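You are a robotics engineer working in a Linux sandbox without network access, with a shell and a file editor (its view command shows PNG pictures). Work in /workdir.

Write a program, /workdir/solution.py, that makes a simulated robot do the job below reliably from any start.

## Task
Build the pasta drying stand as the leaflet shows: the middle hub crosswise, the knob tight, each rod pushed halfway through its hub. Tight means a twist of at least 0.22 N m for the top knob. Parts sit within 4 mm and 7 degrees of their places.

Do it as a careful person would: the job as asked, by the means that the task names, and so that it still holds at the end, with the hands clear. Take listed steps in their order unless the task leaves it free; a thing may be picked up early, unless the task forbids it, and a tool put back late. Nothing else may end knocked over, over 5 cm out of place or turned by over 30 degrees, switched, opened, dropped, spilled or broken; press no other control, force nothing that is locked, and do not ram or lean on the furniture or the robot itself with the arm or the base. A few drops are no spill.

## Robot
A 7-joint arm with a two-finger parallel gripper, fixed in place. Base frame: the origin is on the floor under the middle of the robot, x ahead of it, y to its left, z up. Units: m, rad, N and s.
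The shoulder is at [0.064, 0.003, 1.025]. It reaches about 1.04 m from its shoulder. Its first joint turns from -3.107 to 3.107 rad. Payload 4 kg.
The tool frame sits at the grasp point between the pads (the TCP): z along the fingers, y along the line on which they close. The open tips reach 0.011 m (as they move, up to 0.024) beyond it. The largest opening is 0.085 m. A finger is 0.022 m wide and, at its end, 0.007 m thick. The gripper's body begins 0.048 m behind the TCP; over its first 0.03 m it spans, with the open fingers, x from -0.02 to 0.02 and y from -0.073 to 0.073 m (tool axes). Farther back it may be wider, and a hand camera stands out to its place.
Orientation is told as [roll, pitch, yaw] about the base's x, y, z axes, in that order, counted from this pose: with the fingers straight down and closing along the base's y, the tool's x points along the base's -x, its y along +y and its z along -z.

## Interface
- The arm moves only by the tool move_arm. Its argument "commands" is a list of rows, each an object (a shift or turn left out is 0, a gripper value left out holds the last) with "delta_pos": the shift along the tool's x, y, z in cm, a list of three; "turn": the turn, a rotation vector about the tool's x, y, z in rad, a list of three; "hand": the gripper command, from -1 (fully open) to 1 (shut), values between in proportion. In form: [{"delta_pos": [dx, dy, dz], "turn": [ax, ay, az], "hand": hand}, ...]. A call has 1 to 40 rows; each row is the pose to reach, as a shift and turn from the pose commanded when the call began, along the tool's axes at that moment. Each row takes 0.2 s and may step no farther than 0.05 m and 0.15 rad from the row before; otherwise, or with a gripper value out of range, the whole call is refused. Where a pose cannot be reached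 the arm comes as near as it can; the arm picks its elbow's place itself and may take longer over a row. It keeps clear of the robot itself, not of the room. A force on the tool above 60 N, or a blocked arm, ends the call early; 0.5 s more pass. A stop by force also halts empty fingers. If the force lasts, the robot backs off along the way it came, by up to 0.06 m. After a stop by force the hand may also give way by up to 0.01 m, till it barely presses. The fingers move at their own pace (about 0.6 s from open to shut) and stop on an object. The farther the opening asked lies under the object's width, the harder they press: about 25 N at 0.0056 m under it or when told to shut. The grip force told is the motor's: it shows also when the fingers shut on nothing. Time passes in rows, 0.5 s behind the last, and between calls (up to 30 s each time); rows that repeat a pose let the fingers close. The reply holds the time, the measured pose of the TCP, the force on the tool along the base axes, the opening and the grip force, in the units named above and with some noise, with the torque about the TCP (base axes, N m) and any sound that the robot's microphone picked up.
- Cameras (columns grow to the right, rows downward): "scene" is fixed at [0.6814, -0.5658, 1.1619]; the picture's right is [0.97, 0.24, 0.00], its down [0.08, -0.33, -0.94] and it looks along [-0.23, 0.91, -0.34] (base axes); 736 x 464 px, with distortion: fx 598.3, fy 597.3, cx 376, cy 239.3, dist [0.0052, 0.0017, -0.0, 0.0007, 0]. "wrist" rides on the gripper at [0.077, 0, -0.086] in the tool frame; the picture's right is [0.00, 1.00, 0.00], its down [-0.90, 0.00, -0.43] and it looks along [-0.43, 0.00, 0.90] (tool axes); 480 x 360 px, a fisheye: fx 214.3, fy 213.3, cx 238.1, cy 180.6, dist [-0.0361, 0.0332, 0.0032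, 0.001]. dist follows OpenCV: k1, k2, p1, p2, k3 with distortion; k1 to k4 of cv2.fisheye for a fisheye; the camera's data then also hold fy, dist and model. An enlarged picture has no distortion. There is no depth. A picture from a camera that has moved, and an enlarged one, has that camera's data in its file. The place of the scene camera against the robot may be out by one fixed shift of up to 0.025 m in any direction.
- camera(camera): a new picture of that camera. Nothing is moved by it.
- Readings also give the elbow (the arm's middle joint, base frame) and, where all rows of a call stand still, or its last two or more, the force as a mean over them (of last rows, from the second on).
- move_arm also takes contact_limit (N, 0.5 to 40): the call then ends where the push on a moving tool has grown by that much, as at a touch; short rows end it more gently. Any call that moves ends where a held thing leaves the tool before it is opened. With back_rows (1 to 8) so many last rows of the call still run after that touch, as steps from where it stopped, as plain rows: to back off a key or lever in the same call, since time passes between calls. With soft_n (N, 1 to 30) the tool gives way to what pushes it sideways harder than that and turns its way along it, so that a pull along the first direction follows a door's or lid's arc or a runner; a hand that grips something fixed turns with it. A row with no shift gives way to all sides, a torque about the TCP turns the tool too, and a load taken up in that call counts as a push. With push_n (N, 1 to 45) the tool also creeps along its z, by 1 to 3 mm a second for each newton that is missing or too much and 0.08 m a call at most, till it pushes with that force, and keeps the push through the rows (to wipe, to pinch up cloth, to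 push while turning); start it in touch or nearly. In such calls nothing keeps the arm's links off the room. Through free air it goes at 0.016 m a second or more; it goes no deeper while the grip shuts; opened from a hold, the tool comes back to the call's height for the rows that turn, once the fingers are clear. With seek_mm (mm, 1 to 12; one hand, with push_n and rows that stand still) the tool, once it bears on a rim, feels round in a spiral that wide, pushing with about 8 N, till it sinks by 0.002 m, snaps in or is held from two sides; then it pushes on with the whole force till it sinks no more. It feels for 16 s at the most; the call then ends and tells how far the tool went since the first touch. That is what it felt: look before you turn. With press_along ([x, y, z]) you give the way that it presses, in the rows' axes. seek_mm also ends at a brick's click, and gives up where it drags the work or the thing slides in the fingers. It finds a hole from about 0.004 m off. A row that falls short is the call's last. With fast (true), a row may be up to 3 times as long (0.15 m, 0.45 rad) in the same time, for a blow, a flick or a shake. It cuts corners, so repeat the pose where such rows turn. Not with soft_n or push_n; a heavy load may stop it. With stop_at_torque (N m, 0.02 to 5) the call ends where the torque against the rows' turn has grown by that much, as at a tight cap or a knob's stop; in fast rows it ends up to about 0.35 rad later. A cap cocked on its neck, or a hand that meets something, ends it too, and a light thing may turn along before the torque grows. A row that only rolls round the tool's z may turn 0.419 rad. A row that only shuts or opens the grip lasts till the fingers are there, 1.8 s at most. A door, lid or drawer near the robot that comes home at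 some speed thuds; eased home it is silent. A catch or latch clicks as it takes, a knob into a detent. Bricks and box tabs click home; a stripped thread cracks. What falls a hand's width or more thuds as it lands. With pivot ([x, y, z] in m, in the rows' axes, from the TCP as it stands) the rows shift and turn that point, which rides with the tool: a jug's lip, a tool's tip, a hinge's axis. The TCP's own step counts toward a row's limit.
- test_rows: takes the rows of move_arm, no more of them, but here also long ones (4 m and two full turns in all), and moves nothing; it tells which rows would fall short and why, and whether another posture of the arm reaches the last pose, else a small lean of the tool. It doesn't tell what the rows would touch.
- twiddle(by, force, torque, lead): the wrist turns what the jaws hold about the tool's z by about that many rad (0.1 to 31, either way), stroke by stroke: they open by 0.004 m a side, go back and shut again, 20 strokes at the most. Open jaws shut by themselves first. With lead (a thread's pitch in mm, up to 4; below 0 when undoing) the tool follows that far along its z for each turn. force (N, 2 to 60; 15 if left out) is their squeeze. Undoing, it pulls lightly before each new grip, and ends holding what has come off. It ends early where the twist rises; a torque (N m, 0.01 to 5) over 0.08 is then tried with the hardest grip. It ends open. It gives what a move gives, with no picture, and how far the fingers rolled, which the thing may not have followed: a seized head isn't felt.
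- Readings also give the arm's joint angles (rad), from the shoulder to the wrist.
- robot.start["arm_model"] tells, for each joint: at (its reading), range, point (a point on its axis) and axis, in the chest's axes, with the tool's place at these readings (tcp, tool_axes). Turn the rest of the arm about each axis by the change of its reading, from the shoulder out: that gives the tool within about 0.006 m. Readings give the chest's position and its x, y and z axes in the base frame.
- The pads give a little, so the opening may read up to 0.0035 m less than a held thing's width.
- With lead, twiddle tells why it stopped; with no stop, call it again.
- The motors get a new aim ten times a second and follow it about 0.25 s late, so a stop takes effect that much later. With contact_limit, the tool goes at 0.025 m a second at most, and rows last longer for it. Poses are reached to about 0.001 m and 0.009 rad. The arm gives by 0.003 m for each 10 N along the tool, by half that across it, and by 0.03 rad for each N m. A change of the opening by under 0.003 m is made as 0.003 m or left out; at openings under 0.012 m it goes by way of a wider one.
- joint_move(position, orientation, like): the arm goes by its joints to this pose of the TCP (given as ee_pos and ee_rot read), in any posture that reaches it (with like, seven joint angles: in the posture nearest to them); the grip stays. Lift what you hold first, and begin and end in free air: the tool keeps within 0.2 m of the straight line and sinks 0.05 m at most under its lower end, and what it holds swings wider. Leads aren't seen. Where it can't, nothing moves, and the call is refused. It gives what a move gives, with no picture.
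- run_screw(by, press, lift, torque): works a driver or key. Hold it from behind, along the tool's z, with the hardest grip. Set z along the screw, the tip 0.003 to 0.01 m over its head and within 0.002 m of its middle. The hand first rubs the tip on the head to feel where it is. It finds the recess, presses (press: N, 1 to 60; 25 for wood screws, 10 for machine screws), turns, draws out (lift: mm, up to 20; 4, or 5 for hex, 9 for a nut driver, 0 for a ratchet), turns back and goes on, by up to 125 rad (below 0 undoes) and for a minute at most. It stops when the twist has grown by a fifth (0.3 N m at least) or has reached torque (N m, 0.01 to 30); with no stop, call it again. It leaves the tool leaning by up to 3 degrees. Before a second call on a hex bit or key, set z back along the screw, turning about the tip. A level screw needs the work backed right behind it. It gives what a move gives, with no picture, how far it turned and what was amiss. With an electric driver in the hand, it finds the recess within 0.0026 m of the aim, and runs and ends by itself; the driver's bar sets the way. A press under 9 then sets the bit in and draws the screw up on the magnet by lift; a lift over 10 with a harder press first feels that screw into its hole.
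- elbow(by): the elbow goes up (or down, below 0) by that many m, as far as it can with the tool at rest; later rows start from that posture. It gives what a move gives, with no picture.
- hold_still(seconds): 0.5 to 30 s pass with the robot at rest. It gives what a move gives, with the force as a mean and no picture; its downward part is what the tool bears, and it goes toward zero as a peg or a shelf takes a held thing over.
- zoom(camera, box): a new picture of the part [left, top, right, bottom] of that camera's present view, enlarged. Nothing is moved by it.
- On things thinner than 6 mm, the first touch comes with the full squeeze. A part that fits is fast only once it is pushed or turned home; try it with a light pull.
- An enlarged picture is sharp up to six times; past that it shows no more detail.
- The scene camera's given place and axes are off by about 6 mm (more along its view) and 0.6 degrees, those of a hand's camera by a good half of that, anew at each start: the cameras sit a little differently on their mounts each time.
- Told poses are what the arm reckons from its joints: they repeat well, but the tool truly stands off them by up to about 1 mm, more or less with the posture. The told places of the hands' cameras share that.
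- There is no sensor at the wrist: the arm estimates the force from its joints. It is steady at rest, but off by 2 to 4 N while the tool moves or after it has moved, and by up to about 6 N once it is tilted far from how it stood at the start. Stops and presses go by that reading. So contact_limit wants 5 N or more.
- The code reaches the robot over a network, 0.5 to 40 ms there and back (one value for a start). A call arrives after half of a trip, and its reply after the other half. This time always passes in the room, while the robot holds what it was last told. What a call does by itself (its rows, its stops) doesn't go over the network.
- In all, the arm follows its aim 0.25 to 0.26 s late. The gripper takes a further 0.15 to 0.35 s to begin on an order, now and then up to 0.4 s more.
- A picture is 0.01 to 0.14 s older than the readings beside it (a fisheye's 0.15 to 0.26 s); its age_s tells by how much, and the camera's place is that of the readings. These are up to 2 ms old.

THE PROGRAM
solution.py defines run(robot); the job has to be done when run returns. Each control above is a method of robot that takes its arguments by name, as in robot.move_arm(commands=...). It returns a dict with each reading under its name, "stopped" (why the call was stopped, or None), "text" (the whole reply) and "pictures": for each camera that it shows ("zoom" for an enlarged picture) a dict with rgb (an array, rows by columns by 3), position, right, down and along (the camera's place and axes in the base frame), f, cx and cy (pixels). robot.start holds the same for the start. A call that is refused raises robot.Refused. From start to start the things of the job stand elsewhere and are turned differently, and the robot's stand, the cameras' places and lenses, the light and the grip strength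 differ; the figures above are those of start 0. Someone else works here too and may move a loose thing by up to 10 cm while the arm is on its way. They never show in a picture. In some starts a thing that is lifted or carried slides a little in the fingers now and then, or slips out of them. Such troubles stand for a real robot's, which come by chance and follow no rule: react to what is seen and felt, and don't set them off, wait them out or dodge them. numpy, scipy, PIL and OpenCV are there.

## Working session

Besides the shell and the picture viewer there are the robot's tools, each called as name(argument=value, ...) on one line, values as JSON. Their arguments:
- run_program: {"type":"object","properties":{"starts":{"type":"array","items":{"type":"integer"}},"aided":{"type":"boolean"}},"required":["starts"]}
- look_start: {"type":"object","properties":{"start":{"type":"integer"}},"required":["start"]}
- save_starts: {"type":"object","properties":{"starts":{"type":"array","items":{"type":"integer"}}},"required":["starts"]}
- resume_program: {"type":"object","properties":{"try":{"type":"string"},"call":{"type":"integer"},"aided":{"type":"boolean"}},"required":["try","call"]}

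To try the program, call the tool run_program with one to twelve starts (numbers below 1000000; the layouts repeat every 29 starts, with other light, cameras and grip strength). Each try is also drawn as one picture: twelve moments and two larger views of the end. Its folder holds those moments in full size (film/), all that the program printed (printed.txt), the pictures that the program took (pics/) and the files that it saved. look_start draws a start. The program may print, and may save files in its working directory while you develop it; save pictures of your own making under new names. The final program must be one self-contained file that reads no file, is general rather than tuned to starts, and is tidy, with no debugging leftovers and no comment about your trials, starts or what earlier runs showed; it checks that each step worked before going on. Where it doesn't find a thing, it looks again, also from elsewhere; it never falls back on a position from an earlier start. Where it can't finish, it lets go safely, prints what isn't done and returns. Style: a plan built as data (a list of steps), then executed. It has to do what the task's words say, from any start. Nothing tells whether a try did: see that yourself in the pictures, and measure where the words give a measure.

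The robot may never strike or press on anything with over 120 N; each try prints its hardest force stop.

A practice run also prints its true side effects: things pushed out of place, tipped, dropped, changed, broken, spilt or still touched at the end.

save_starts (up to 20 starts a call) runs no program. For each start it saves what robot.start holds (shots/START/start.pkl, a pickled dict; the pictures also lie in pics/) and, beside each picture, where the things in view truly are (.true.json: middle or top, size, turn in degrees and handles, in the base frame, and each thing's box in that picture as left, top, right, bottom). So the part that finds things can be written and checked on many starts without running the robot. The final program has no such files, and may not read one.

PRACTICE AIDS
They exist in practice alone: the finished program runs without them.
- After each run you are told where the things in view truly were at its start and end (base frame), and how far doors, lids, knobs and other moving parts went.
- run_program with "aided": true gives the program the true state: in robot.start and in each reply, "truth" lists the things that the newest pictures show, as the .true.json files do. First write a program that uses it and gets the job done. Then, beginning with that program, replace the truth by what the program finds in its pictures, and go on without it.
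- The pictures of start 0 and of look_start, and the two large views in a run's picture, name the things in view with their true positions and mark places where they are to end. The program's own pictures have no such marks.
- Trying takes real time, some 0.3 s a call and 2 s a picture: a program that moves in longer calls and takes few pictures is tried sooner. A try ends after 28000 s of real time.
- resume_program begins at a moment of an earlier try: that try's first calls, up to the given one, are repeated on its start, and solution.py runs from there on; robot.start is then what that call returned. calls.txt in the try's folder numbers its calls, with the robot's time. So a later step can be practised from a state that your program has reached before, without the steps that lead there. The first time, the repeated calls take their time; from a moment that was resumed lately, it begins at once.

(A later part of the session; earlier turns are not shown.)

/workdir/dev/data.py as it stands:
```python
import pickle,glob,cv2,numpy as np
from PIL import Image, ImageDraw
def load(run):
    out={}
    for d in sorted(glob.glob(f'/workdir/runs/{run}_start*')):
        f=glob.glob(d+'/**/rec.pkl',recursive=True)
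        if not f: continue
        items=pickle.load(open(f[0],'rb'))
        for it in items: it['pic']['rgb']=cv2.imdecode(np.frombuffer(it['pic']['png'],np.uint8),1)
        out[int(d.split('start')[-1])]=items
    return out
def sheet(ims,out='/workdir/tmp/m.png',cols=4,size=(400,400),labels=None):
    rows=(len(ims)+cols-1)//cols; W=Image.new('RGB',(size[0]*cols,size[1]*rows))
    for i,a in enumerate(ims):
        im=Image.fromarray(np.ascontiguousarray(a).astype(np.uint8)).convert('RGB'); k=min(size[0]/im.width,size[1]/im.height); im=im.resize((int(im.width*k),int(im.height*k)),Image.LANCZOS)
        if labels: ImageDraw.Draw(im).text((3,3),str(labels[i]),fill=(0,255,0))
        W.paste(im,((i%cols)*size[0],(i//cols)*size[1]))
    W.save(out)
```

```bash
cd /workdir && cat src/g_room.py src/h_scout.py
```

```text
# ---------------------------------------------------------------- camera and room

HOVER = 0.055
COUNT = {"collar": 3, "hub": 3, "knob": 1, "rod": 6}
Grasp = namedtuple("Grasp", "cost part pose hold width opening")
Way = namedtuple("Way", "cost place poses")


class Trouble(Exception):
    """Something did not work out; the step can be tried again."""


class StandMoved(Trouble):
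    def __str__(self):
        return "the stand is not where it was"


class Camera:
    """Takes pictures with the hand camera, once the arm is at rest."""

    def __init__(self, robot, arm):
        picture = robot.start["pictures"]["wrist"]
        axes = Rotation.from_matrix(np.c_[picture["right"], picture["down"], picture["along"]])
        self.robot, self.arm, self.first, self.lens = robot, arm, picture, Lens(picture)
        self.mount = inverse(arm.place) @ frame(picture["position"], axes.as_matrix())

    def wide(self):
        self.arm.rest()
        picture = self.robot.camera(camera="wrist")["pictures"]["wrist"]
        return View(picture, self.arm.place, self.mount, self.arm.width)

    def close_up(self, points, margin):
        """An enlarged view of these points and a margin (m) around them."""
        self.arm.rest()
        local = placed(inverse(self.arm.place @ self.mount), np.atleast_2d(points))
        pixels, spare = self.lens.pixels(local), margin * self.lens.focal / norm(local)[:, None]
        low = np.clip((pixels - spare).min(0), 0, self.lens.size)
        high = np.clip((pixels + spare).max(0), 0, self.lens.size)
        half = int(np.clip((high - low).max() / 2, 36, self.lens.size.min() / 2))
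        middle = np.clip((low + high) / 2, half, self.lens.size - half).astype(int)
        box = np.r_[middle - half, middle + half].tolist()
        picture = self.robot.zoom(camera="wrist", box=box)["pictures"]["zoom"]
        return View(picture, self.arm.place, self.mount, self.arm.width)

    def shows(self, points, others=()):
        """Which of the points a picture from here would show."""
        return View(self.first, self.arm.place, self.mount, self.arm.width).shows(points, others)

    def rod_in_view(self, rod):
        """The points along a rod that a picture from here would show, or else its middle."""
        points = rod.position + np.outer(np.linspace(-0.14, 0.14, 29), rod.axis)
        seen = self.shows(points)
        return points[seen] if seen.any() else rod.position

    def pose_for(self, target, distance, heading, lean, above=0.0):
        """The tool pose that shows a target at a distance, an angle above the picture's middle."""
        pose = np.array([0, 0, 0, heading, 0, lean])
        place = tool_frame(pose) @ self.mount
        sight = np.cos(above) * place[:3, 2] - np.sin(above) * place[:3, 1]
        return self.arm.unwound(shifted(pose, target - distance * sight - place[:3, 3]))


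class Room:
    """Where everything is, and how the hand gets about between it."""

    def __init__(self, arm):
        self.arm = arm
        self.foot = self.board = self.leaflet = None
        self.tops = []                      # the board and the table
        self.fixtures = [Thing("robot", frame(arm.shoulder))]
        self.loose, self.stack, self.rods = [], [], {}
        self.rack = []                      # where the rods lay at first
        self.held = self.hold = None        # the part in the hand, and its place in the tool frame

    @property
    def load(self):
        return self.held and (self.held.kind, self.hold)

    def in_sight(self, *but):
        """Everything that may hide something else."""
        if self.held:
            self.held.place = self.arm.place @ self.hold
        things = [self.foot, self.leaflet, self.held, *self.loose, *self.stack, *self.rods.values()]
        return [thing for thing in things if thing and thing not in but]

    def obstacles(self, *but):
        return self.in_sight(self.held, *but) + self.fixtures

    def missing(self, kind):
        """How many parts of a kind are nowhere known."""
        return COUNT[kind] - sum(thing.kind == kind for thing in self.in_sight())

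    def forget(self, part):
        self.loose = [thing for thing in self.loose if thing is not part]
        self.rods = {hole: rod for hole, rod in self.rods.items() if rod is not part}

    def is_over_board(self, thing):
        return (np.abs(placed(inverse(self.board.place), thing.position)[:2]) < BOARD[:2] / 2 - 0.012).all()

    def rest_heights(self, spot):
        """The heights of the tops that a part near a spot may rest on."""
        level, heights = self.foot.position[2], []
        if self.board.distance(spot * [1, 1, 0] + level * Z) < 0.03:
            heights.append(level)
        if (np.abs(placed(inverse(self.board.place), spot)[:2]) > BOARD[:2] / 2 - 0.04).any():
            heights.append(level - BOARD[2])
        if norm((spot - self.foot.position)[:2]) < 0.1:
            heights.append(level + DISC_TOP)
        if any(Thing("rod", slot).distance(spot) < 0.02 for slot in self.rack):
            heights.append(level + RACK_HEIGHT + SIZE["rod"][0] / 2)
        return heights

    def move_stand(self, place):
        """Notes that the foot, with all that it carries, is at a new place."""
        change = place @ inverse(self.foot.place)
        for thing in [self.foot, *self.stack, *self.rods.values()]:
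            thing.place = change @ thing.place

    def clearance(self, poses, width, things, load=None):
        """The gap between things and the arm at each pose; load is a kind and its hold."""
        frames = tool_frame(np.atleast_2d(poses))
        middles, radii = hand_balls(width)
        if load:
            load_middles, load_radii = part_balls(load[0])
            middles, radii = np.r_[middles, placed(load[1], load_middles)], np.r_[radii, load_radii]
        points = middles @ frames[:, :3, :3].transpose(0, 2, 1) + frames[:, None, :3, 3]
        _, elbow, wrist = self.arm.posture(frames)
        points = np.concatenate([points, np.linspace(wrist, elbow, 6, axis=1)], axis=1)
        radii = np.r_[radii, np.full(6, 0.055)]
        gaps = [(thing.distance(points) - radii).min(1) for thing in things]
        return np.min(gaps, axis=0) if gaps else np.full(len(frames), np.inf)

    def gap(self):
        """The room that there is now around the arm and what it holds."""
        return self.clearance(self.arm.pose, self.arm.width, self.obstacles() + self.tops, self.load)[0]

    def detours(self, start, goal):
        """Lists of poses to pass on the way, the shortest first."""
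        top = self.foot.position[2] + STUD_TOP
        ways = [[]]
        for height in np.arange(min(start[2], goal[2]) + 0.02, top + 0.15, 0.035):
            first, last = (np.r_[pose[:2], max(pose[2], height), pose[3:]] for pose in (start, goal))
            ways += [[first], [last], [first, last]]
            for heading, radius in itertools.product(np.arange(10) * np.pi / 5, (0.16, 0.24)):
                for share in (0, 0.5, 1):
                    turn = start[3:] + share * (goal[3:] - start[3:])
                    aside = np.r_[self.foot.position[:2] + radius * toward(heading)[:2], height, turn]
                    ways += [[aside], [first, aside, last]]
        return sorted(ways, key=lambda way: norm(np.diff([start, *way, goal], axis=0)[:, :3]).sum())

    def route(self, goal):
        """Poses that lead the hand, and what it holds, clear of everything to a goal."""
        start, things, load = self.arm.pose, self.obstacles() + self.tops, self.load
        ends = self.clearance([start, goal], self.arm.width, things, load)
        least_ease = min(0, *self.arm.ease([start, goal])) - 0.02
        for margin, way in itertools.product((0.02, 0.006), self.detours(start, goal)):
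            for step, turn in ((0.08, 0.5), (0.012, 0.06)):
                path = along_path([start, *way, goal], step, turn)
                gone = norm(path[:, None, :3] - np.array([start, goal])[:, :3])
                needed = np.minimum(margin, (ends - 0.003 + 0.1 * gone).min(1))
                if (self.arm.ease(path) < least_ease).any() or (
                        self.clearance(path, self.arm.width, things, load) < needed).any():
                    break
            else:
                return [*way, goal]
        raise Trouble("there is no clear way")

    def grasps(self, part, leans, depths, offsets=(0,), rolls=(0,)):
        """The free ways to take a part; the first lean, depth and offset are the best.

        The part's middle, or a point of a rod an offset from it along the hand's heading, comes
        to lie a depth beyond the TCP. In its hold, a rod points ahead, and a block points up.
        Rods near the foot cost less, as the rods in the stand will soon hang over them.
        """
        if part.kind in ("knob", "rod") and abs(part.axis[2]) > 0.9:
            sides = [(toward(heading), SIZE[part.kind][0]) for heading in np.arange(6) * np.pi / 6]
        elif part.kind in ("knob", "rod"):
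            sides = [(unit(np.cross(part.axis, Z)), SIZE[part.kind][0])]
        else:
            sides = [side for side in zip(part.place[:3, :3].T, SIZE[part.kind]) if abs(side[0][2]) < 0.6]
        others = self.obstacles(part)
        later = 30 * norm(part.position - self.foot.position) * (part.kind == "rod")
        for (across, width), sign in itertools.product(sides, (1, -1)):
            heading, slope = heading_of(sign * across) + QUARTER, -np.arcsin(sign * across[2])
            flip = part.axis @ {"rod": toward(heading), "knob": part.axis}.get(part.kind, Z) < 0
            place = part.place @ frame(turn=flip * np.pi * X)
            ahead = place[:3, 2] * (part.kind == "rod")
            for lean, offset, depth, roll in itertools.product(leans, offsets, depths, rolls):
                turn = np.array([0, 0, 0, heading, slope + roll, lean + np.arcsin(ahead[2])])
                pose = self.arm.unwound(backed(shifted(turn, part.position + offset * ahead), depth))
                floor = self.clearance(pose, width, self.tops)[0]
                if floor < (0.003 if depth < depths[-1] else 0.0008):
                    continue
                approach = along_path([backed(pose, HOVER), pose], 0.012)
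                ease = self.arm.ease(approach).min()
                for spare in (0.018, 0.009) if ease > 0 else ():
                    opening = min(width + spare, 0.085)
                    room = self.clearance(approach, opening, others).min()
                    if room > 0.002:
                        cost = (2 * abs(lean - leans[0]) + 3 * abs(roll) + 40 * abs(depth - depths[0]) + 15 * width
                                + 10 * abs(offset - offsets[0]) - 60 * min(room, spare / 2)
                                + 2 * max(0.2 - ease, 0) + self.arm.effort(pose) + later)
                        hold = inverse(tool_frame(pose)) @ place
                        yield Grasp(cost, part, pose, hold, width, opening)
                        break

    def strain(self, poses, grasp):
        """A cost for the joints and the hand coming near their bounds; infinite beyond them."""
        ease = self.arm.ease(poses).min()
        things = self.obstacles(grasp.part) + self.tops
        room = ease > 0 and self.clearance(poses, grasp.opening, things).min()
        return 2 * max(0.2 - ease, 0) + 30 * max(0.012 - room, 0) if room > 0.002 else np.inf

    def free_spots(self, but):
        """Points on the board with room around them, at several distances from the robot."""
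        spots = grid(BOARD[0] / 2, 0.02)
        spots = placed(self.board.place, spots[(np.abs(spots[:, :2]) < BOARD[:2] / 2 - 0.04).all(1)])
        room = np.min([thing.distance(spots + 0.015 * Z) for thing in self.obstacles(but)], axis=0)
        far = norm((spots - self.arm.shoulder)[:, :2])
        return [spots[np.argmin(np.abs(far - wanted) - 2 * np.minimum(room, 0.09))]
                for wanted in (0.48, 0.57, 0.66)]


# ---------------------------------------------------------------- finding things

WORK_HEIGHT = 0.85
LOOKING_DOWN = 0.44
DRIFT = 0.35
CALIBRATION = [(0, 0.35, 0.35), (1.2, 0.35, 0.35), (0, 0, 0.35), (-1.2, 0.35, 0.35), (0, 0.6, 0.17)]


class Scout:
    """Moves about and looks, to keep the things of the room where they truly are."""

    def __init__(self, robot):
        self.robot, self.arm = robot, Arm(robot)
        self.camera, self.room = Camera(robot, self.arm), Room(self.arm)

    def mind_grip(self):
        """Raises Trouble if the held part has left the hand."""
        arm, room = self.arm, self.room
        if arm.stopped:
            arm.rest()
        if room.held and arm.width < SIZE[room.held.kind].min() - 0.005:
            room.held = None
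            raise Trouble("the part slipped out of the fingers")

    def right_elbow(self):
        """Sets the elbow, which drifts aside as the tool moves, back on top."""
        arm = self.arm
        if DRIFT < arm.drift < QUARTER and abs(arm.joints[1]) > 0.2:
            arm.read(self.robot.elbow(by=0.3))
        if arm.drift > DRIFT and self.room.gap() > 0.01 + 0.04 * min(arm.drift, 1.5) ** 2:
            arm.swing(arm.pose)

    def go(self, pose):
        arm = self.arm
        for goal in along_path([arm.pose, *self.room.route(pose)], 0.16, 1.2)[1:]:
            self.right_elbow()
            arrived = arm.follow([goal])
            self.mind_grip()
            if not arrived or norm(arm.pose[:3] - goal[:3]) > 0.006:
                raise Trouble("the hand did not get where it should")

    def sights(self, target, distance, slant, but=()):
        """Goes to one place after another that shows a target, at a slant from straight down."""
        arm, room, tried = self.arm, self.room, []
        poses = np.array([
            self.camera.pose_for(target, far * distance, heading, lean, slant + LOOKING_DOWN - lean)
            for far, heading, lean in itertools.product(
                (1, 1.3, 1.7), arm.pose[3] + np.arange(16) * np.pi / 8, (0.2, LOOKING_DOWN, 0.75))
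            if -0.15 < slant + LOOKING_DOWN - lean < 0.62])
        eyes = (tool_frame(poses) @ self.camera.mount)[:, :3, 3]
        gaps = room.clearance(poses, arm.width, room.obstacles() + room.tops, room.load)
        free = (arm.ease(poses) > 0.05) & (gaps > 0.02)
        costs = [arm.effort(pose) + 6 * norm(eye - target) for pose, eye in zip(poses, eyes)]
        for index in np.argsort(costs):
            if (free[index] and all(abs(wrap(poses[index, 3] - heading)) > 0.9 for heading in tried)
                    and not any(thing.hides(target[None], eyes[index], 0.01)[0]
                                for thing in room.in_sight(room.held, *but))):
                tried.append(poses[index, 3])
                self.go(poses[index])
                yield

    def overlook(self, azimuth):
        """Goes high up, from where the camera looks straight down on the work."""
        arm = self.arm
        pose = np.r_[arm.shoulder + 0.36 * toward(azimuth) + 0.125 * Z, azimuth, 0, LOOKING_DOWN]
        if self.room.tops:
            self.go(pose)
        else:
            arm.shift(max(pose[2] - arm.pose[2], 0) * Z)
        arm.swing(pose)

    def spot_foot(self):
        """Looks round for the foot, first where the scene camera looks."""
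        scene = self.robot.start["pictures"]["scene"]
        eye, along = np.array(scene["position"]), np.array(scene["along"])
        azimuth = self.arm.azimuth(eye + along * (WORK_HEIGHT - eye[2]) / min(along[2], -0.1))
        for turn in (0, 0.6, -0.6, 1.2, -1.2, 1.8, -1.8):
            self.overlook(azimuth + turn)
            view = self.camera.wide()
            foot, score = best_fit(spot_feet(view), view, [0.01, 0.01, 0.02, 0, 0, 0], reach=0.01)
            if score > 0.45:
                foot, score = best_fit(foot.spins(), self.camera.close_up(foot.position + 0.1 * Z, 0.13),
                                       [0.01, 0.01, 0.02, 0, 0, 0.1], reach=0.01)
            if score > 0.45:
                return foot, view
        raise Trouble("the foot is not to be seen")

    def calibrate(self):
        """Measures the foot, and with it the camera's place on the hand, from several sides."""
        arm, camera, foot = self.arm, self.camera, self.room.foot
        views = []
        for turn, lean, above in CALIBRATION:
            pose = camera.pose_for(foot.position + POST_TOP * Z, 0.17,
                                   arm.azimuth(foot.position) + turn, lean, above)
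            if arm.ease(pose)[0] > 0:
                self.go(pose)
                views.append(camera.close_up(foot.position + 0.04 * Z, 0.13))
        if len(views) < 2:
            raise Trouble("the foot is out of reach")
        adjust = partial(fit, foot, views, [0.01, 0.01, 0.01, 0, 0, 0.1],
                         mount_spread=[0.004] * 3 + [0.007] * 3)
        adjust(reach=0.015)
        foot.place = best_fit(foot.spins(), views[0], [0.002, 0.002, 0.002, 0, 0, 0.1])[0].place
        adjust(reach=0.008)
        score = adjust(reach=0.002)
        if score < 0.75:
            raise Trouble("the foot's outline does not fit")
        camera.mount = views[0].mount

    def find_stand(self):
        """Finds the foot, the board that it stands on and the leaflet."""
        room = self.room
        room.foot, view = self.spot_foot()
        room.leaflet = spot_leaflet(view, room.foot)[0]
        self.calibrate()
        view.mount = self.camera.mount
        for _ in itertools.chain([None], self.sights(room.foot.position, 0.5, 0.2, [room.foot])):
            view = view or self.camera.wide()
            leaflet, score = spot_leaflet(view, room.foot)
            room.leaflet = leaflet if score > 0.5 else None
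            room.board, score = spot_board(view, room.foot, room.in_sight())
            if score > 0.5:
                room.tops = [room.board, Thing("table", room.board.place)]
                return
            view = None
        raise Trouble("the board is not to be seen")

    def scan(self):
        """Adds the missing parts that are to be seen from here to the loose ones."""
        room, camera = self.room, self.camera
        view, level = camera.wide(), room.foot.position[2]
        for colour, kinds in (("red", ("hub", "knob")), ("pale", ("collar",))):
            alike = [thing for thing in room.in_sight() if thing.solids[0].colour in (colour, "pale")
                     and (colour == "pale" or thing is not room.foot)]
            spots = spot_blobs(view, colour, level + 0.022, alike)
            for spot in [spot for spot in spots if room.board.distance(spot) < 0.2][:10]:
                wanted = [kind for kind in kinds if room.missing(kind)]
                if wanted and all(thing.distance(spot) > 0.008 for thing in room.loose + room.stack
                                  if thing.kind != "rod"):
                    part, score = identify(camera.close_up(spot, 0.06), wanted, spot,
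                                           room.rest_heights(spot), room.in_sight())
                    if score > 0.7:
                        room.loose.append(part)
        if room.missing("rod"):
            for rod in spot_rods(view, level + RACK_HEIGHT, room.in_sight())[:12]:
                if room.missing("rod") and room.is_over_board(rod) and self.measure_rod(
                        rod, np.arange(-5, 6) * 0.006) > 0.85 and all(
                        other.distance(rod.position) > 0.003 for other in room.loose):
                    room.loose.append(rod)

    def search(self, kinds):
        """Looks from one place after another, till all parts of these kinds are known."""
        arm, room = self.arm, self.room
        lengthwise = [placed(room.board.place, [x, y, 0]) for y in (0, 0.2, -0.2) for x in (-0.25, 0, 0.25)]
        nearest = sorted(lengthwise[:3], key=lambda spot: norm(spot - arm.pose[:3]))
        tours = [self.sights(spot, 0.42, 0, room.in_sight()) for spot in nearest + lengthwise[3:]]
        for tour in tours + tours[:3]:
            if not any(map(room.missing, kinds)):
                return
            for _ in itertools.islice(tour, 1):
                self.scan()

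    def measure_rod(self, rod, slides=(0,)):
        """Fits a lying rod to what the camera sees of it; gives the score."""
        view = self.camera.close_up(self.camera.rod_in_view(rod), 0.02 + max(slides))
        best, score = best_fit([rod.moved(along * rod.axis) for along in slides], view,
                               [0.003, 0.005, 0.01, 0.03, 0.015, 0], self.room.in_sight(rod),
                               axes=rod.place[:3, :3], reach=0.006)
        rod.place = best.place
        return score

    def measure_end(self, rod):
        """Slides a rod along itself till its nearest end in view fits; tells whether one does."""
        others = self.room.in_sight(rod)
        ends = [rod.position + along * rod.axis for along in (-0.14, 0.14)]
        ends = [end for end in ends
                if self.camera.shows(end + np.outer([-0.015, 0, 0.015], rod.axis), others).all()]
        if not ends:
            return False
        view = self.camera.close_up(min(ends, key=lambda end: norm(end - self.arm.pose[:3])), 0.025)
        guesses = [rod.moved(along * rod.axis) for along in np.arange(-4, 5) * 0.004]
        best, score = best_fit(guesses, view, [0.0005, 0.003, 0.003, 0, 0, 0], others,
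                               axes=rod.place[:3, :3], reach=0.003)
        if score > 0.7:
            rod.place = rod.moved(rod.axis * ((best.position - rod.position) @ rod.axis)).place
        return score > 0.7

    def look_again(self, part):
        """Measures a loose part anew; forgets it, and looks round, if it is no longer there."""
        room = self.room
        if part.kind == "rod":
            found = self.measure_rod(part) > 0.7
            if found:
                self.measure_end(part)
        else:
            view = self.camera.close_up(part.position, 0.06)
            found = fit(part, [view], [0.003, 0.003, 0.001, 0, 0, 0.1], room.in_sight(part)) > 0.78
            if not found:
                other, score = identify(view, [part.kind], part.position,
                                        room.rest_heights(part.position), room.in_sight(part))
                found = score > 0.68
                part.place = other.place if found else part.place
        if not found:
            room.forget(part)
            self.scan()
            self.search([part.kind])
        return found

    def measure_stand(self, view):
        """Corrects the stand's place by a view of it from near."""
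        room = self.room
        foot = room.foot.moved()
        score = fit(foot, [view], [0.002, 0.002, 0, 0, 0, 0.02], room.in_sight(room.foot), reach=0.003)
        if score < 0.6:
            raise StandMoved
        room.move_stand(foot.place)

    def find_stand_again(self):
        """Looks from above for the foot, which is no longer where it was."""
        room = self.room
        for _ in self.sights(room.foot.position, 0.45, 0, room.in_sight()):
            view, heading = self.camera.wide(), heading_of(room.foot.place[:3, 0])
            foot, score = best_fit(likeliest([room.foot], view, grid(0.13, 0.005), [room.held] * bool(room.held)),
                                   view, [0.01, 0.01, 0, 0, 0, 0], reach=0.01)
            if score > 0.45:
                foot, score = best_fit(foot.spins(), self.camera.close_up(foot.position + 0.1 * Z, 0.13),
                                       [0.005, 0.005, 0, 0, 0, 0.1])
            if score > 0.45:
                turn = wrap(heading_of(foot.place[:3, 0]) - heading, QUARTER)
                return room.move_stand(frame(foot.position, (heading + turn) * Z))
```

```bash
cd /workdir && cat src/i_hand.py src/j_job.py
```

```text
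# ---------------------------------------------------------------- handling parts

DEPTHS = (0.012, 0.016, 0.020, 0.024)
MANNERS = {"collar": dict(leans=(0.35, 0.5, 0.2), depths=DEPTHS),
           "hub": dict(leans=(0.35, 0.5, 0.2), depths=DEPTHS),
           "knob": dict(leans=(0, 0.15, 0.35), depths=(0.010, 0.014, 0.018)),
           "rod": dict(leans=(0.44, 0.6, 0.28), depths=(0.012, 0.014), offsets=(0.02,))}
ANY_MANNER = dict(leans=(0, 0.18, -0.18, 0.35, -0.35, 0.7, 0.87, -0.7), depths=(0.004, 0.008, *DEPTHS))
SLACK = 0.014


class Hand(Scout):
    """Takes parts and lets them go. A function ways(grasp) tells where a part so held can go."""

    def choose(self, parts, manner, ways):
        """The best grasp, of any of the parts, that leaves a way to go on; or None."""
        grasps = [grasp for part in parts for grasp in self.room.grasps(part, **manner)]
        best, least = None, np.inf
        for grasp in sorted(grasps, key=lambda grasp: grasp.cost):
            if grasp.cost < least:
                cost = grasp.cost + min((way.cost for way in ways(grasp)), default=np.inf)
                if cost < least:
                    best, least = grasp, cost
        return best

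    def open_ways(self, ways):
        """The ways that the held part can go, the best first."""
        arm, room = self.arm, self.room
        grasp = Grasp(0, room.held, arm.pose, room.hold, arm.width, arm.width + SLACK)
        return sorted((way for way in ways(grasp) if way.cost < np.inf),
                      key=lambda way: way.cost + arm.effort(way.poses[0]) / 2)

    def best_way(self, ways):
        return next(iter(self.open_ways(ways)), None)

    def feel(self, shift, limit=6, step=0.003):
        """Shifts the tool slowly; tells whether it met nothing."""
        free = self.arm.shift(shift, step, contact_limit=limit)
        self.mind_grip()
        return free

    def close_on(self, grasp):
        """Goes down from the hover onto a part and grips it."""
        arm, room = self.arm, self.room
        if arm.follow([grasp.pose], 0.006, contact_limit=8):
            arm.open_to(0)
            if -0.005 < arm.width - grasp.width < 0.003:
                miss = inverse(arm.place) @ tool_frame(grasp.pose)
                room.forget(grasp.part)
                room.held = grasp.part
                room.hold = frame(miss[:3, 3] * (X + Z), turn_of(miss) * Y) @ grasp.hold
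                return
            arm.open_to(grasp.opening)
        arm.follow([backed(arm.pose, HOVER)])
        if grasp.part in room.loose:
            room.forget(grasp.part)
        raise Trouble("the fingers did not close on the part")

    def grip(self, parts, manner, ways):
        """Grips one of the parts that parts() lists, after a look from just above it.

        Tells whether any of them can be gripped in this manner.
        """
        arm, seen = self.arm, None
        for _ in range(10):
            grasp = seen and self.choose([seen], manner, ways) or self.choose(parts(), manner, ways)
            if not grasp:
                return False
            hover = backed(grasp.pose, HOVER)
            is_near = grasp.part is seen and arm.effort(hover) < 0.06
            if abs(arm.width - grasp.opening) > 0.003:
                arm.open_to(grasp.opening)
            self.go(hover)
            if is_near:
                self.close_on(grasp)
                return True
            seen = grasp.part if self.look_again(grasp.part) else None
        raise Trouble("the part keeps moving")

    def lift(self):
        """Lifts the held part straight up; off the post, if it is on it."""
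        offset = placed(self.arm.place, self.room.hold[:3, 3]) - self.room.foot.position
        self.arm.shift((STUD_TOP + 0.025 - offset[2] if norm(offset[:2]) < 0.008 else 0.045) * Z, 0.02)
        self.mind_grip()

    def measure_hold(self, *also):
        """Measures how the part lies in the fingers, in a view that shows other points too."""
        arm, room = self.arm, self.room
        arm.rest()
        self.mind_grip()
        others, part, axes = room.in_sight(room.held), room.held, arm.place[:3, :3]
        points = self.camera.rod_in_view(part) if part.kind == "rod" else part.corners
        view = self.camera.close_up(np.vstack([points, *also]), 0.014)
        slid = [part.moved(shift, pitch * axes[:, 1]) for pitch in (0, -0.25, 0.25)
                for shift in grid(0.006, 0.006, axes.T[::2])]
        scores = np.array([fit(guess, [view], [0.003, 0.0005, 0.003, 0.005, 0.08, 0.005], others, axes)
                           for guess in slid])
        doubts = [10 * norm(guess.position - part.position)
                  + 0.2 * norm(turn_of(guess.place @ inverse(part.place))) for guess in slid]
        best = np.argmax(scores - doubts)
        if scores[best] < 0.55:
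            raise Trouble("the held part is not to be made out")
        room.hold = inverse(arm.place) @ slid[best].place
        return view

    def release(self, away=HOVER):
        """Opens the fingers a little and draws them back; gives the part, where it was let go."""
        arm, room = self.arm, self.room
        part, room.held = room.held, None
        part.place = arm.place @ room.hold
        arm.open_to(arm.width + SLACK)
        arm.follow([backed(arm.pose, away)], 0.02)
        return part

    def resting_places(self, grasp):
        """The ways to put a part down: a rod on the rack, others on the board, upright if possible."""
        arm, room, kind, hold = self.arm, self.room, grasp.part.kind, grasp.hold
        if kind == "rod":
            places = [slot @ frame(turn=flip * np.pi * X) for slot in room.rack for flip in (0, 1)]
        else:
            upright = hold[:3, 2] if abs(hold[1, 2]) < 0.7 else hold[:3, 0]
            leans = wrap(np.arctan2(upright[0], -upright[2]) + np.arange(4) * QUARTER)
            places = []
            for spot, lean, heading in itertools.product(
                    room.free_spots(grasp.part), leans[np.abs(leans) < 1.2], np.arange(-2, 3) * np.pi / 4):
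                turn = (tool_frame([0, 0, 0, arm.azimuth(spot) + heading, 0, lean]) @ hold)[:3, :3]
                places.append(frame(spot + Z * (np.abs(turn[2]) @ SIZE[kind]) / 2, turn))
        for place in places:
            pose = shifted(arm.pose_of(place @ inverse(hold)), 0.001 * Z)
            poses = [shifted(pose, 0.03 * Z), pose, backed(pose, HOVER)]
            up = {"rod": 1, "knob": place[2, 2]}.get(kind, abs(place[2, 2]))
            cost = 5 * (1 - up) + room.strain(poses, grasp)
            if cost < np.inf and room.clearance(pose, 0, room.in_sight(grasp.part), (kind, hold)) > 0.004:
                yield Way(cost, place, poses)

    def set_down(self, is_handy=bool):
        """Puts the held part down, if possible at a place where is_handy(part) holds."""
        ways = self.open_ways(self.resting_places)
        if not ways:
            raise Trouble("there is no place to put the part")
        way = next((way for way in ways if is_handy(Thing(self.room.held.kind, way.place))), ways[0])
        self.go(way.poses[0])
        self.feel(way.poses[1][:3] - self.arm.pose[:3])
        self.room.loose.append(self.release())

    def fetch(self, kind, ways):
        """Gets a part into the hand so that it has a way to go on, turning it over if need be."""
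        room = self.room

        def parts():
            return [part for part in room.loose if part.kind == kind]

        for _ in range(4):
            if room.held and room.held.kind == kind and self.best_way(ways):
                return
            if room.held:
                self.measure_hold()
                self.set_down(lambda part: self.choose([part], MANNERS[kind], ways))
            self.search([kind])
            if not (self.grip(parts, MANNERS[kind], ways)
                    or self.grip(parts, ANY_MANNER, self.resting_places)):
                break
            self.lift()
        raise Trouble(f"no {kind} can be taken")


# ---------------------------------------------------------------- the job

STACK = ["collar", "hub", "collar", "hub", "collar", "hub", "knob"]
KNOB_LEVEL = len(STACK) - 1
KNOB_TORQUE, KNOB_LEAD = 0.35, 1.25
DROOP = 0.03
ROLLS = (0, 0.35, -0.35)
STROKE_MANNER = dict(leans=(0.44, 0.6, 0.28), depths=(0.008,), rolls=ROLLS,
                     offsets=(-0.11, -0.12, -0.09, -0.07, -0.05, -0.03, -0.01))
ASIDE = [(0, 0), (0, 0), (1, 0), (-1, 0), (0, 1), (0, -1)]
TRIES = 8


def seat_height(level):
    heights = [SIZE[kind][2] for kind in STACK[:level + 1]]
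    return SOCKET_TOP + sum(heights) - heights[-1] / 2


def rod_frame(position, ahead):
    return frame(position, heading_of(ahead) * Z) @ frame(turn=QUARTER * Y)


class Job(Hand):
    """The steps of the plan, each with its check. Every step can be begun anew after a Trouble."""

    is_tight = False

    # ---- getting ready

    def survey(self):
        room = self.room
        if not room.tops:
            self.find_stand()
        self.search(COUNT)
        room.rack = [rod.place.copy() for rod in room.loose if rod.kind == "rod"
                     and rod.position[2] - room.foot.position[2] > RACK_HEIGHT - 0.006]
        room.fixtures[1:] = [Thing("rails", place) for place in room.rack]
        if room.rack:
            self.face_foot(min(room.rack, key=lambda place: norm(place[:3, 3] - room.foot.position)))

    def face_foot(self, slot):
        """Picks the post's face for the lowest hub, so that its rods do not hang over the rack."""
        foot = self.room.foot
        yaw = heading_of(foot.place[:3, 0])
        wanted = heading_of(slot[:3, 2]) + QUARTER
        foot.place = frame(foot.position, (yaw + round((wanted - yaw) / QUARTER) * QUARTER) * Z)

    def is_surveyed(self):
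        return self.room.missing(STACK[0]) < COUNT[STACK[0]]

    # ---- collars and hubs

    def seats(self, level, grasp):
        """The ways to bring a part onto the post: a pose to look from, the entry, and the end."""
        arm, room, kind = self.arm, self.room, STACK[level]
        half = SIZE[kind][2] / 2
        if kind == "knob":
            yaws, end = np.arange(12) * np.pi / 6, STUD_TOP - 0.007 + half
        else:
            yaws = QUARTER * (np.arange(4) if kind == "collar" else np.array([0, 2]) + level // 2)
            end = max(seat_height(level) + 0.001, POST_TOP - 0.012 - half)
        for yaw in yaws:
            place = room.foot.place @ frame(end * Z, yaw * Z)
            if (place @ inverse(grasp.hold))[2, 2] > -0.5:
                return
            last = arm.pose_of(place @ inverse(grasp.hold))
            entry = shifted(last, (STUD_TOP + 0.005 + half - end) * Z)
            poses = [shifted(entry, 0.003 * Z - 0.045 * toward(entry[3])), entry, last]
            if abs(last[4]) < 0.3 and -0.2 < last[5] < 1:
                yield Way(room.strain(poses, grasp), place, poses)

    def put_on_post(self, level):
        """Leads a part over the top of the post; the hand still holds it then."""
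        arm, room, kind = self.arm, self.room, STACK[level]
        ways = partial(self.seats, level)
        rim, depth = (STUD_TOP, 0.005) if kind == "knob" else (POST_TOP, 0.008)
        for aside in ASIDE:
            self.fetch(kind, ways)
            self.go(self.best_way(ways).poses[0])
            self.measure_stand(self.measure_hold(room.foot.position + POST_TOP * Z))
            way = self.best_way(ways)
            if not way:
                continue
            self.go(way.poses[1])
            bottom = placed(room.hold, -SIZE[kind][2] / 2 * Z)
            mouth = placed(room.foot.place, [*np.multiply(aside, 0.0015), rim])
            if self.feel(mouth + 0.004 * Z - placed(arm.place, bottom)):
                arm.aim(bottom, mouth + 0.004 * Z)
                self.feel(-(0.004 + depth) * Z, step=0.002)
                if placed(arm.place, bottom)[2] < mouth[2] - depth + 0.002:
                    self.feel((way.poses[2][2] - arm.pose[2]) * Z, limit=8, step=0.005)
                    return
            arm.shift((way.poses[1][2] - arm.pose[2]) * Z)
        raise Trouble("the part does not go onto the post")

    def thread(self, level):
        room = self.room
        if len(room.stack) == level:
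            self.put_on_post(level)
            part = self.release()
            part.place = frame(room.foot.position + seat_height(level) * Z,
                               heading_of(part.place[:3, 0]) * Z)
            room.stack.append(part)

    def is_seated(self, level):
        """Looks for the part on its seat; one that hangs higher counts as loose again."""
        room = self.room
        part = room.stack[level]
        for _ in itertools.islice(self.sights(part.position, 0.2, 0.6, room.in_sight()), 3):
            found = part.moved()
            score = fit(found, [self.camera.close_up(part.position, 0.045)],
                        [0.001, 0.001, 0.003, 0.01, 0.01, 0.05], room.in_sight(part))
            if score > 0.6 and norm(found.position - part.position) < 0.003:
                return True
        room.stack.remove(part)
        guesses = [part.moved(height * Z) for height in np.arange(0.006, 0.3 - seat_height(level), 0.006)]
        view = self.camera.close_up([guesses[0].position, guesses[-1].position], 0.04)
        found, score = best_fit(guesses, view, [0.002, 0.002, 0.005, 0.1, 0.1, 0.2], room.in_sight())
        if score > 0.7:
            room.loose.append(found)
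        return False

    # ---- the knob

    def knob_gap(self):
        """Measures how far the knob is still above its seat."""
        room = self.room
        knob, seat = room.stack[KNOB_LEVEL], room.foot.position + seat_height(KNOB_LEVEL) * Z
        guesses = [Thing("knob", frame(seat + gap * Z)) for gap in (0, 0.004, 0.008)]
        found, score = best_fit(guesses, self.camera.close_up(seat, 0.035),
                                [0.0005, 0.0005, 0.003, 0.02, 0.02, 0], room.in_sight(knob))
        if score < 0.55:
            room.stack.remove(knob)
            raise Trouble("the knob is not on the post")
        knob.place = frame(np.r_[seat[:2], found.position[2]])
        return found.position[2] - seat[2]

    def surround_knob(self):
        """Sets the open fingers round the knob, as upright as the arm's reach lets it."""
        arm = self.arm
        point = self.room.stack[KNOB_LEVEL].position + 0.010 * Z
        poses = [np.r_[point, arm.azimuth(point), 0, lean] for lean in np.arange(0, 0.2, 0.01)]
        pose = next((pose for pose in poses if arm.ease(pose)[0] > -0.05), poses[-1])
        if norm(arm.pose[:3] - point) > 0.015:
            arm.open_to(SIZE["knob"][0] + SLACK)
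            self.go(backed(pose, 0.035))
        arm.follow([pose], 0.01)
        arm.aim(0 * Z, point)

    def screw_knob(self):
        arm, room = self.arm, self.room
        if len(room.stack) == KNOB_LEVEL:
            self.put_on_post(KNOB_LEVEL)
            room.stack.append(self.release(away=0))
        self.is_tight = False
        for _ in range(8):
            self.surround_knob()
            arm.read(self.robot.twiddle(by=31, force=15, torque=KNOB_TORQUE, lead=KNOB_LEAD))
            resists = "torque" in (arm.stopped or "")
            if self.knob_gap() < 0.002 and resists:
                self.is_tight = True
                break
        azimuth = arm.azimuth(arm.pose)
        arm.follow([np.r_[arm.pose[:3], azimuth, 0, 0.05], np.r_[arm.pose[:3] + 0.045 * Z, azimuth, 0, 0.25]])
        self.overlook(azimuth)

    def is_knob_tight(self):
        return self.is_tight and self.is_seated(KNOB_LEVEL)

    # ---- rods

    def hole(self, level, side):
        return placed(self.room.stack[level].place, side * HOLE_OFFSET * X)

    def entries(self, level, side, grasp):
        """The ways to bring a rod through a hole: a pose to look from, the entry, and the end."""
        arm, room = self.arm, self.room
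        hole, hub = self.hole(level, side), room.stack[level]
        for sign, roll in itertools.product((1, -1), ROLLS):
            ahead = sign * hub.place[:3, 1]
            place = rod_frame(hole - SIZE["rod"][2] / 2 * ahead, ahead) @ frame(turn=roll * Z)
            pose = arm.pose_of(place @ inverse(grasp.hold))
            poses = [shifted(pose, depth * ahead + rise * Z)
                     for depth, rise in ((-0.046, 0.075), (-0.036, 0), (0.018, 0))]
            gaps = room.clearance(poses, grasp.width, room.obstacles(grasp.part, hub), ("rod", grasp.hold))
            if gaps.min() > 0.002:
                yield Way(2 * abs(roll) + room.strain(poses, grasp), place, poses)

    def measure_hub(self, level):
        """The hub of a level as it is seen from here, or None."""
        hub = self.room.stack[level]
        found, score = best_fit([hub.moved()], self.camera.close_up(hub.corners, 0.01),
                                [0.003, 0.003, 0, 0, 0, 0.05], self.room.in_sight(hub))
        return found if score > 0.5 else None

    def push_rod(self, level, shift):
        """Pushes the held rod along; tells whether it slid, and the stand stayed where it was."""
        hub = self.room.stack[level]
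        if not self.feel(shift, step=0.004):
            return False
        if self.camera.shows(hub.corners).sum() < 4:
            return True
        found = self.measure_hub(level)
        return bool(found) and norm(found.position - hub.position) < 0.003

    def leave_rod(self, level, side):
        """Lets a rod go in its hole, where it droops while its middle is outside the hub."""
        rod, hole = self.release(), self.hole(level, side)
        along = (rod.position - hole) @ rod.axis
        droop = DROOP * np.sign(along) * (abs(along) > SIZE["hub"][1] / 2)
        rod.place = rod_frame(hole, rod.axis) @ frame(turn=droop * Y) @ frame(along * Z)
        self.room.rods[level, side] = rod

    def start_rod(self, level, side):
        """Leads a rod's tip through its hole, and lets it rest there."""
        arm, room = self.arm, self.room
        ways = partial(self.entries, level, side)
        for aside in ASIDE:
            self.fetch("rod", ways)
            self.go(self.best_way(ways).poses[0])
            self.measure_hold()
            hub = self.measure_hub(level)
            if not hub:
                raise StandMoved
            room.stack[level].place = hub.place
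            way = self.best_way(ways)
            if not way:
                continue
            self.go(way.poses[1])
            tip, ahead = placed(room.hold, SIZE["rod"][2] / 2 * Z), way.place[:3, 2]
            before = self.hole(level, side) - 0.024 * ahead
            arm.aim(tip, before + way.place[:3, :2] @ np.multiply(aside, 0.002))
            if self.push_rod(level, 0.014 * ahead) and self.push_rod(level, 0.028 * ahead):
                return self.leave_rod(level, side)
            arm.follow([way.poses[1]], 0.01)
        raise Trouble("the rod does not go into its hole")

    def strokes(self, level, side, grasp):
        """The ways to level a rod and push it toward its middle; the longer ones cost less."""
        hole, place = self.hole(level, side), tool_frame(grasp.pose) @ grasp.hold
        ahead = self.room.stack[level].place[:3, 1]
        ahead = ahead * np.sign(ahead @ place[:3, 2])
        along = (place[:3, 3] - hole) @ ahead
        first = self.arm.pose_of(rod_frame(hole + along * ahead, ahead) @ inverse(grasp.hold))
        for share in (1, 0.8, 0.65, 0.5, 0.35):
            last = shifted(first, -share * along * ahead)
            strain = self.room.strain([first, (first + last) / 2, last, backed(last, HOVER)], grasp)
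            yield Way((share < 1) + 3 * (1 - share) + strain, place, [first, last])

    def stroke(self, level, side):
        """Grips a rod anew and pushes it on, as far toward its middle as the hand can."""
        arm, room = self.arm, self.room
        ways = partial(self.strokes, level, side)
        if not self.grip(lambda: [rod for hole, rod in room.rods.items() if hole == (level, side)],
                         STROKE_MANNER, ways):
            raise Trouble("the rod cannot be gripped")
        way = self.best_way(ways)
        if way:
            arm.follow([way.poses[0]])
            count = int(norm(way.poses[1] - way.poses[0]) / 0.045) + 1
            for pose in np.linspace(*way.poses, count + 1)[1:]:
                before = arm.pose
                if not self.push_rod(level, pose[:3] - arm.pose[:3]):
                    arm.follow([before], 0.005)
                    break
        self.leave_rod(level, side)

    def off_centre(self, level, side):
        rod = self.room.rods[level, side]
        return abs((rod.position - self.hole(level, side)) @ rod.axis)

    def fit_rod(self, level, side):
        if (level, side) not in self.room.rods:
            self.start_rod(level, side)
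        for _ in range(4):
            if self.off_centre(level, side) > 0.002:
                self.stroke(level, side)

    def is_centred(self, level, side):
        """Looks at an end of the rod; a rod that is not to be seen counts as lost."""
        rod = self.room.rods[level, side]
        ends = sorted((rod.position + along * rod.axis for along in (-0.14, 0.14)),
                      key=lambda end: norm(end - self.arm.pose[:3]))
        tours = [itertools.islice(self.sights(end, 0.2, 0.35, [rod]), 2) for end in ends]
        is_near = norm(ends[0] - self.arm.pose[:3]) < 0.1
        for _ in itertools.chain([None] * int(is_near), *tours):
            if self.measure_end(rod):
                return self.off_centre(level, side) <= 0.002
        self.room.forget(rod)
        return False

    # ---- the end

    def withdraw(self):
        if self.room.held:
            self.set_down()
        if self.room.tops:
            self.overlook(self.arm.azimuth(self.room.foot.position))
        self.arm.open_to(0.085)

    def is_clear(self):
        return self.room.clearance(self.arm.pose, self.arm.width, self.room.obstacles())[0] > 0.03

    def carry_out(self, step):
        """Does a step till its check passes; tells whether it did."""
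        has_moved = False
        for _ in range(TRIES):
            try:
                if has_moved:
                    self.find_stand_again()
                    has_moved = False
                step.action(self, *step.arguments)
                if step.check(self, *step.arguments):
                    return True
            except (Trouble, self.robot.Refused) as trouble:
                print(f"{step.what}: {trouble}")
                has_moved |= isinstance(trouble, StandMoved)
        return False


Step = namedtuple("Step", "what action check arguments")
HOLES = [(f"{which} rod of the {name} hub", level, side)
         for name, level in (("lowest", 1), ("middle", 3), ("top", 5))
         for which, side in (("first", 1), ("second", -1))]
PLAN = [
    Step("find the foot and the parts", Job.survey, Job.is_surveyed, ()),
    Step("put the first collar on the post", Job.thread, Job.is_seated, (0,)),
    Step("put the lowest hub on the post", Job.thread, Job.is_seated, (1,)),
    Step("put the second collar on the post", Job.thread, Job.is_seated, (2,)),
    Step("put the middle hub on the post, crosswise", Job.thread, Job.is_seated, (3,)),
    Step("put the third collar on the post", Job.thread, Job.is_seated, (4,)),
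    Step("put the top hub on the post", Job.thread, Job.is_seated, (5,)),
    Step("screw the knob on, tight", Job.screw_knob, Job.is_knob_tight, ()),
    *[Step(f"push the {name} halfway through", Job.fit_rod, Job.is_centred, hole) for name, *hole in HOLES],
    *[Step(f"see that the {name} is still centred", Job.fit_rod, Job.is_centred, hole) for name, *hole in HOLES],
    Step("draw the hand clear", Job.withdraw, Job.is_clear, ()),
]


def run(robot):
    job = Job(robot)
    for number, step in enumerate(PLAN):
        if not job.carry_out(step):
            job.carry_out(PLAN[-1])
            print("Not done: " + "; ".join(left.what for left in PLAN[number:-1] or PLAN[-1:]))
            return
    print("The stand is built.")
```

```bash
cd /workdir && cat dev/trace.py dev/lib.py; ls runs/018_start100 runs/018_start100/film; cat runs/018_start100/printed.txt | head -50
```

```text
# ---- dev tracing
import pickle as _pickle, time as _time, traceback as _tb, sys as _sys
np.set_printoptions(precision=1, suppress=True, linewidth=200)
_L = open('log.txt', 'w'); _Q = open('q.txt', 'w'); _S = dict(t=0, n=0, depth=0, truth=None, job=None, views=[], t0=_time.time(), quiet=0)
_NAMES = {'marble foot': 'foot', 'collar': 'collar', 'hub': 'hub', 'top knob': 'knob', 'drying rod': 'rod'}
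def _log(*a): print('%6.1f #%d %s' % (_S['t'], _S['n'], ' ' * _S['depth']), *a, file=_L, flush=True)
def _err(thing):
    T = [t for t in _S['truth'] or [] if _NAMES.get(t['name']) == thing.kind]
    if not T: return ''
    c = lambda t: np.array(t['centre']) - (0.138 * Z if thing.kind == 'foot' else 0)
    t = min(T, key=lambda t: norm(c(t) - thing.position))
    return 'err %s tilt %s' % ((thing.position - c(t)) * 1000, t['tilt'])
class _Robot:
    def __init__(s, r): s.r, s.start, s.Refused = r, r.start, r.Refused
    def __getattr__(s, name):
        def call(**kw):
            _S['n'] += 1; r = getattr(s.r, name)(**kw); _S['t'] = r.get('t', _S['t'])
            if r.get('truth'): _S['truth'] = r['truth']
            if r.get('stopped') or r.get('heard') or name == 'twiddle':
                _log('!!', name, r.get('stopped'), r.get('heard'), r.get('ee_pos'), r.get('grip_width'), r.get('fingers rolled', ''), r.get('joint angles') if name == 'twiddle' else '')
            if name in ('move_arm', 'joint_move', 'elbow', 'twiddle'):
                print(_S['n'], name, len(kw.get('commands', ())), r.get('ee_pos'), r.get('joint angles'), r.get('contact_force'), r.get('grip_width'), [l for l in r['text'].split('\n') if 'out of reach' in l], file=_Q, flush=True)
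            if name in ('camera', 'zoom'): _S['pic'] = list(r['pictures'].values())[0]
            return r
        return call
def _wrap(cls, name, show=lambda a: ''):
    f = getattr(cls, name)
    def g(self, *a, **k):
        _log(name, show(a)); _S['depth'] += 1
        try: return f(self, *a, **k)
        except Trouble as e:
            if not getattr(e, 'seen', 0): _log('TROUBLE', e); e.seen = 1
            raise
        finally: _S['depth'] -= 1
    setattr(cls, name, g)
_P = lambda p: '%s %s' % (np.round(p[:3] * 1000).astype(int), np.round(np.degrees(p[3:])).astype(int))
_wrap(Scout, 'go', lambda a: _P(a[0]))
_wrap(Job, 'carry_out', lambda a: '===== %s (real %d)' % (a[0].what, _time.time() - _S['t0']))
_wrap(Hand, 'close_on', lambda a: '%s %s w %.3f cost %.2f' % (a[0].part.kind, _P(a[0].pose), a[0].width, a[0].cost))
for _n in _TRACED: _wrap(next(c for c in (Scout, Hand, Job) if _n in c.__dict__), _n)
def _keep(f):
    def g(self, *a):
        v = f(self, *a); p = dict(_S['pic']); p['png'] = cv2.imencode('.jpg', p.pop('rgb'), [1, 96])[1].tobytes(); v.number = len(_S['views'])
        _S['views'].append(dict(pic=p, place=v.tool.copy(), mount=v.mount.copy(), width=v.width, truth=_S['truth'], n=_S['n'], fits=[]))
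        return v
    return g
Camera.wide, Camera.close_up = _keep(Camera.wide), _keep(Camera.close_up)
def _note(what, thing, first, view, score, others):
    _log('%s v%d %s %.2f' % (what, view.number, thing.kind, score), thing.position * 1000, 'moved', (thing.position - first[:3, 3]) * 1000,
         np.degrees(turn_of(thing.place @ inverse(first))), _err(thing))
    _S['views'][view.number]['fits'].append(dict(kind=thing.kind, place=thing.place.copy(), first=first, score=score, mount=view.mount.copy(), others=[(o.kind, o.place.copy()) for o in others]))
_fit, _best_fit, _identify = fit, best_fit, identify
def fit(thing, views, spread, others=(), *a, **k):
    first = thing.place.copy(); score = _fit(thing, views, spread, others, *a, **k)
    _S.setdefault('fits', []).append((thing.position.copy(), score))
    if not _S['quiet']: _note('fit', thing, first, views[0], score, others)
    return score
def best_fit(guesses, view, spread, others=(), **k):
    first = guesses[len(guesses) // 2].place.copy() if guesses else None
    _S['quiet'] += 1; thing, score = _best_fit(guesses, view, spread, others, **k); _S['quiet'] -= 1
    if thing and not _S['quiet']: _note('best/%d' % len(guesses), thing, first, view, score, others)
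    return thing, score
def identify(view, kinds, position, heights, others):
    _S['quiet'] += 1; thing, score = _identify(view, kinds, position, heights, others); _S['quiet'] -= 1
    if thing: _note('identify', thing, frame(position), view, score, others)
    return thing, score
_mh = Hand.measure_hold
def _mh2(self, *a):
    self.room.in_sight(); first = self.arm.place @ self.room.hold; _S['quiet'] += 1; _S['fits'] = []
    try: v = _mh(self, *a)
    finally: _S['quiet'] -= 1
    t = Thing(self.room.held.kind, self.arm.place @ self.room.hold)
    _note('hold', t, first, v, min(_S['fits'], key=lambda f: norm(f[0] - t.position))[1], self.room.in_sight(self.room.held))
    return v
Hand.measure_hold = _mh2
_run = run
def run(robot):
    try: _run(_Robot(robot))
    except Exception: _log(_tb.format_exc()); print(_tb.format_exc()[-600:])
    finally: _pickle.dump(_S['views'], open('views.pkl', 'wb')); _log('real', _time.time() - _S['t0'])
import sys,glob; sys.path.insert(0,'/workdir/dev')
from data import *
import time
exec(''.join(open(f).read() for f in sorted(glob.glob('/workdir/src/[a-z]_*.py'))))
np.set_printoptions(precision=2,suppress=True,linewidth=200)
MOUNT0=frame((0.077,0,-0.086),Rotation.from_matrix(np.array([[0,1,0],[-.9028,0,-.43],[-.43,0,.9028]]).T).as_matrix())
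def mkview(it,mount=MOUNT0,told='tcp'):
    p=it['pic']
    tool=it['place'] if told=='tcp' else frame(p['position'],Rotation.from_matrix(np.c_[p['right'],p['down'],p['along']]).as_matrix())@inverse(MOUNT0)
    return View(p,tool,mount,it['width'])
def draw(view,things,others=(),k=1):
    im=cv2.resize(np.clip(view.rgb,0,255).astype(np.uint8),None,fx=k,fy=k,interpolation=cv2.INTER_CUBIC)
    for t in things:
        o=Outline(t,view,others)
        if len(o.points)==0: continue
        o.match(2)
        for p,w,d in zip(o.pixels,o.weights,o.offsets):
            cv2.circle(im,tuple(np.round(((p+.5)*k-.5)*16).astype(int).tolist()),16,(0,255,0) if w>.3 and abs(d)<1.2 else (0,0,255),-1,cv2.LINE_AA,4)
    return im
NAMES={'marble foot':'foot','collar':'collar','hub':'hub','top knob':'knob','drying rod':'rod'}
def true_things(truth,kind=None):
    out=[]
    for t in truth:
        k=NAMES.get(t['name'])
        if k is None or (kind and k!=kind): continue
        c=np.array(t['centre'],float); R=Rotation.from_euler('ZX',[t['yaw'],t['tilt']],degrees=True).as_matrix()
        if k=='foot': c[2]-=0.138
        out.append(Thing(k,frame(c,R)))
    return out

def views(run):
    V=pickle.load(open(glob.glob(f'/workdir/runs/{run}/views.pkl')[0],'rb'))
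    for it in V: it['pic']['rgb']=cv2.imdecode(np.frombuffer(it['pic']['png'],np.uint8),1)
    return V
def vw(it,k=-1): return View(it['pic'],it['place'],it['fits'][k]['mount'] if it['fits'] else it['mount'],it['width'])
def things_of(f): return Thing(f['kind'],f['place'].copy()),[Thing(k,p) for k,p in f['others']]
def show(V,ids,k=-1,cols=4,size=(400,400),raw=False):
    ims=[];lab=[]
    for i in ids:
        i,kk=(i if isinstance(i,tuple) else (i,k)); it=V[i]; v=vw(it,kk)
        if it['fits'] and not raw: t,o=things_of(it['fits'][kk]); ims.append(draw(v,[t],o)); lab.append('v%d %s %.2f'%(i,t.kind,it['fits'][kk]['score']))
        else: ims.append(it['pic']['rgb']); lab.append('v%d'%i)
    sheet(ims,cols=cols,size=size,labels=lab)
runs/018_start100:
calls.txt
film
film.png
log.txt
pics
printed.txt
q.txt
solution.py
views.pkl

runs/018_start100/film:
00_0s.png
01_37s.png
02_73s.png
03_97s.png
04_135s.png
05_192s.png
06_265s.png
07_520s.png
08_712s.png
09_833s.png
10_977s.png
11_1118s.png
push the second rod of the lowest hub halfway through: the rod does not go into its hole
push the second rod of the lowest hub halfway through: the rod does not go into its hole
push the second rod of the lowest hub halfway through: the rod does not go into its hole
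push the second rod of the lowest hub halfway through: the part slipped out of the fingers
push the first rod of the middle hub halfway through: it found no way there; nothing moved
push the first rod of the middle hub halfway through: it found no way there; nothing moved
push the first rod of the middle hub halfway through: it found no way there; nothing moved
push the first rod of the middle hub halfway through: it found no way there; nothing moved
push the first rod of the middle hub halfway through: it found no way there; nothing moved
push the first rod of the middle hub halfway through: it found no way there; nothing moved
push the first rod of the middle hub halfway through: it found no way there; nothing moved
push the first rod of the middle hub halfway through: it found no way there; nothing moved
draw the hand clear: it found no way there; nothing moved
draw the hand clear: it found no way there; nothing moved
draw the hand clear: it found no way there; nothing moved
draw the hand clear: it found no way there; nothing moved
draw the hand clear: it found no way there; nothing moved
draw the hand clear: it found no way there; nothing moved
draw the hand clear: it found no way there; nothing moved
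draw the hand clear: it found no way there; nothing moved
Not done: push the first rod of the middle hub halfway through; push the second rod of the middle hub halfway through; push the first rod of the top hub halfway through; push the second rod of the top hub halfway through; see that the first rod of the lowest hub is still centred; see that the second rod of the lowest hub is still centred; see that the first rod of the middle hub is still centred; see that the second rod of the middle hub is still centred; see that the first rod of the top hub is still centred; see that the second rod of the top hub is still centred
```

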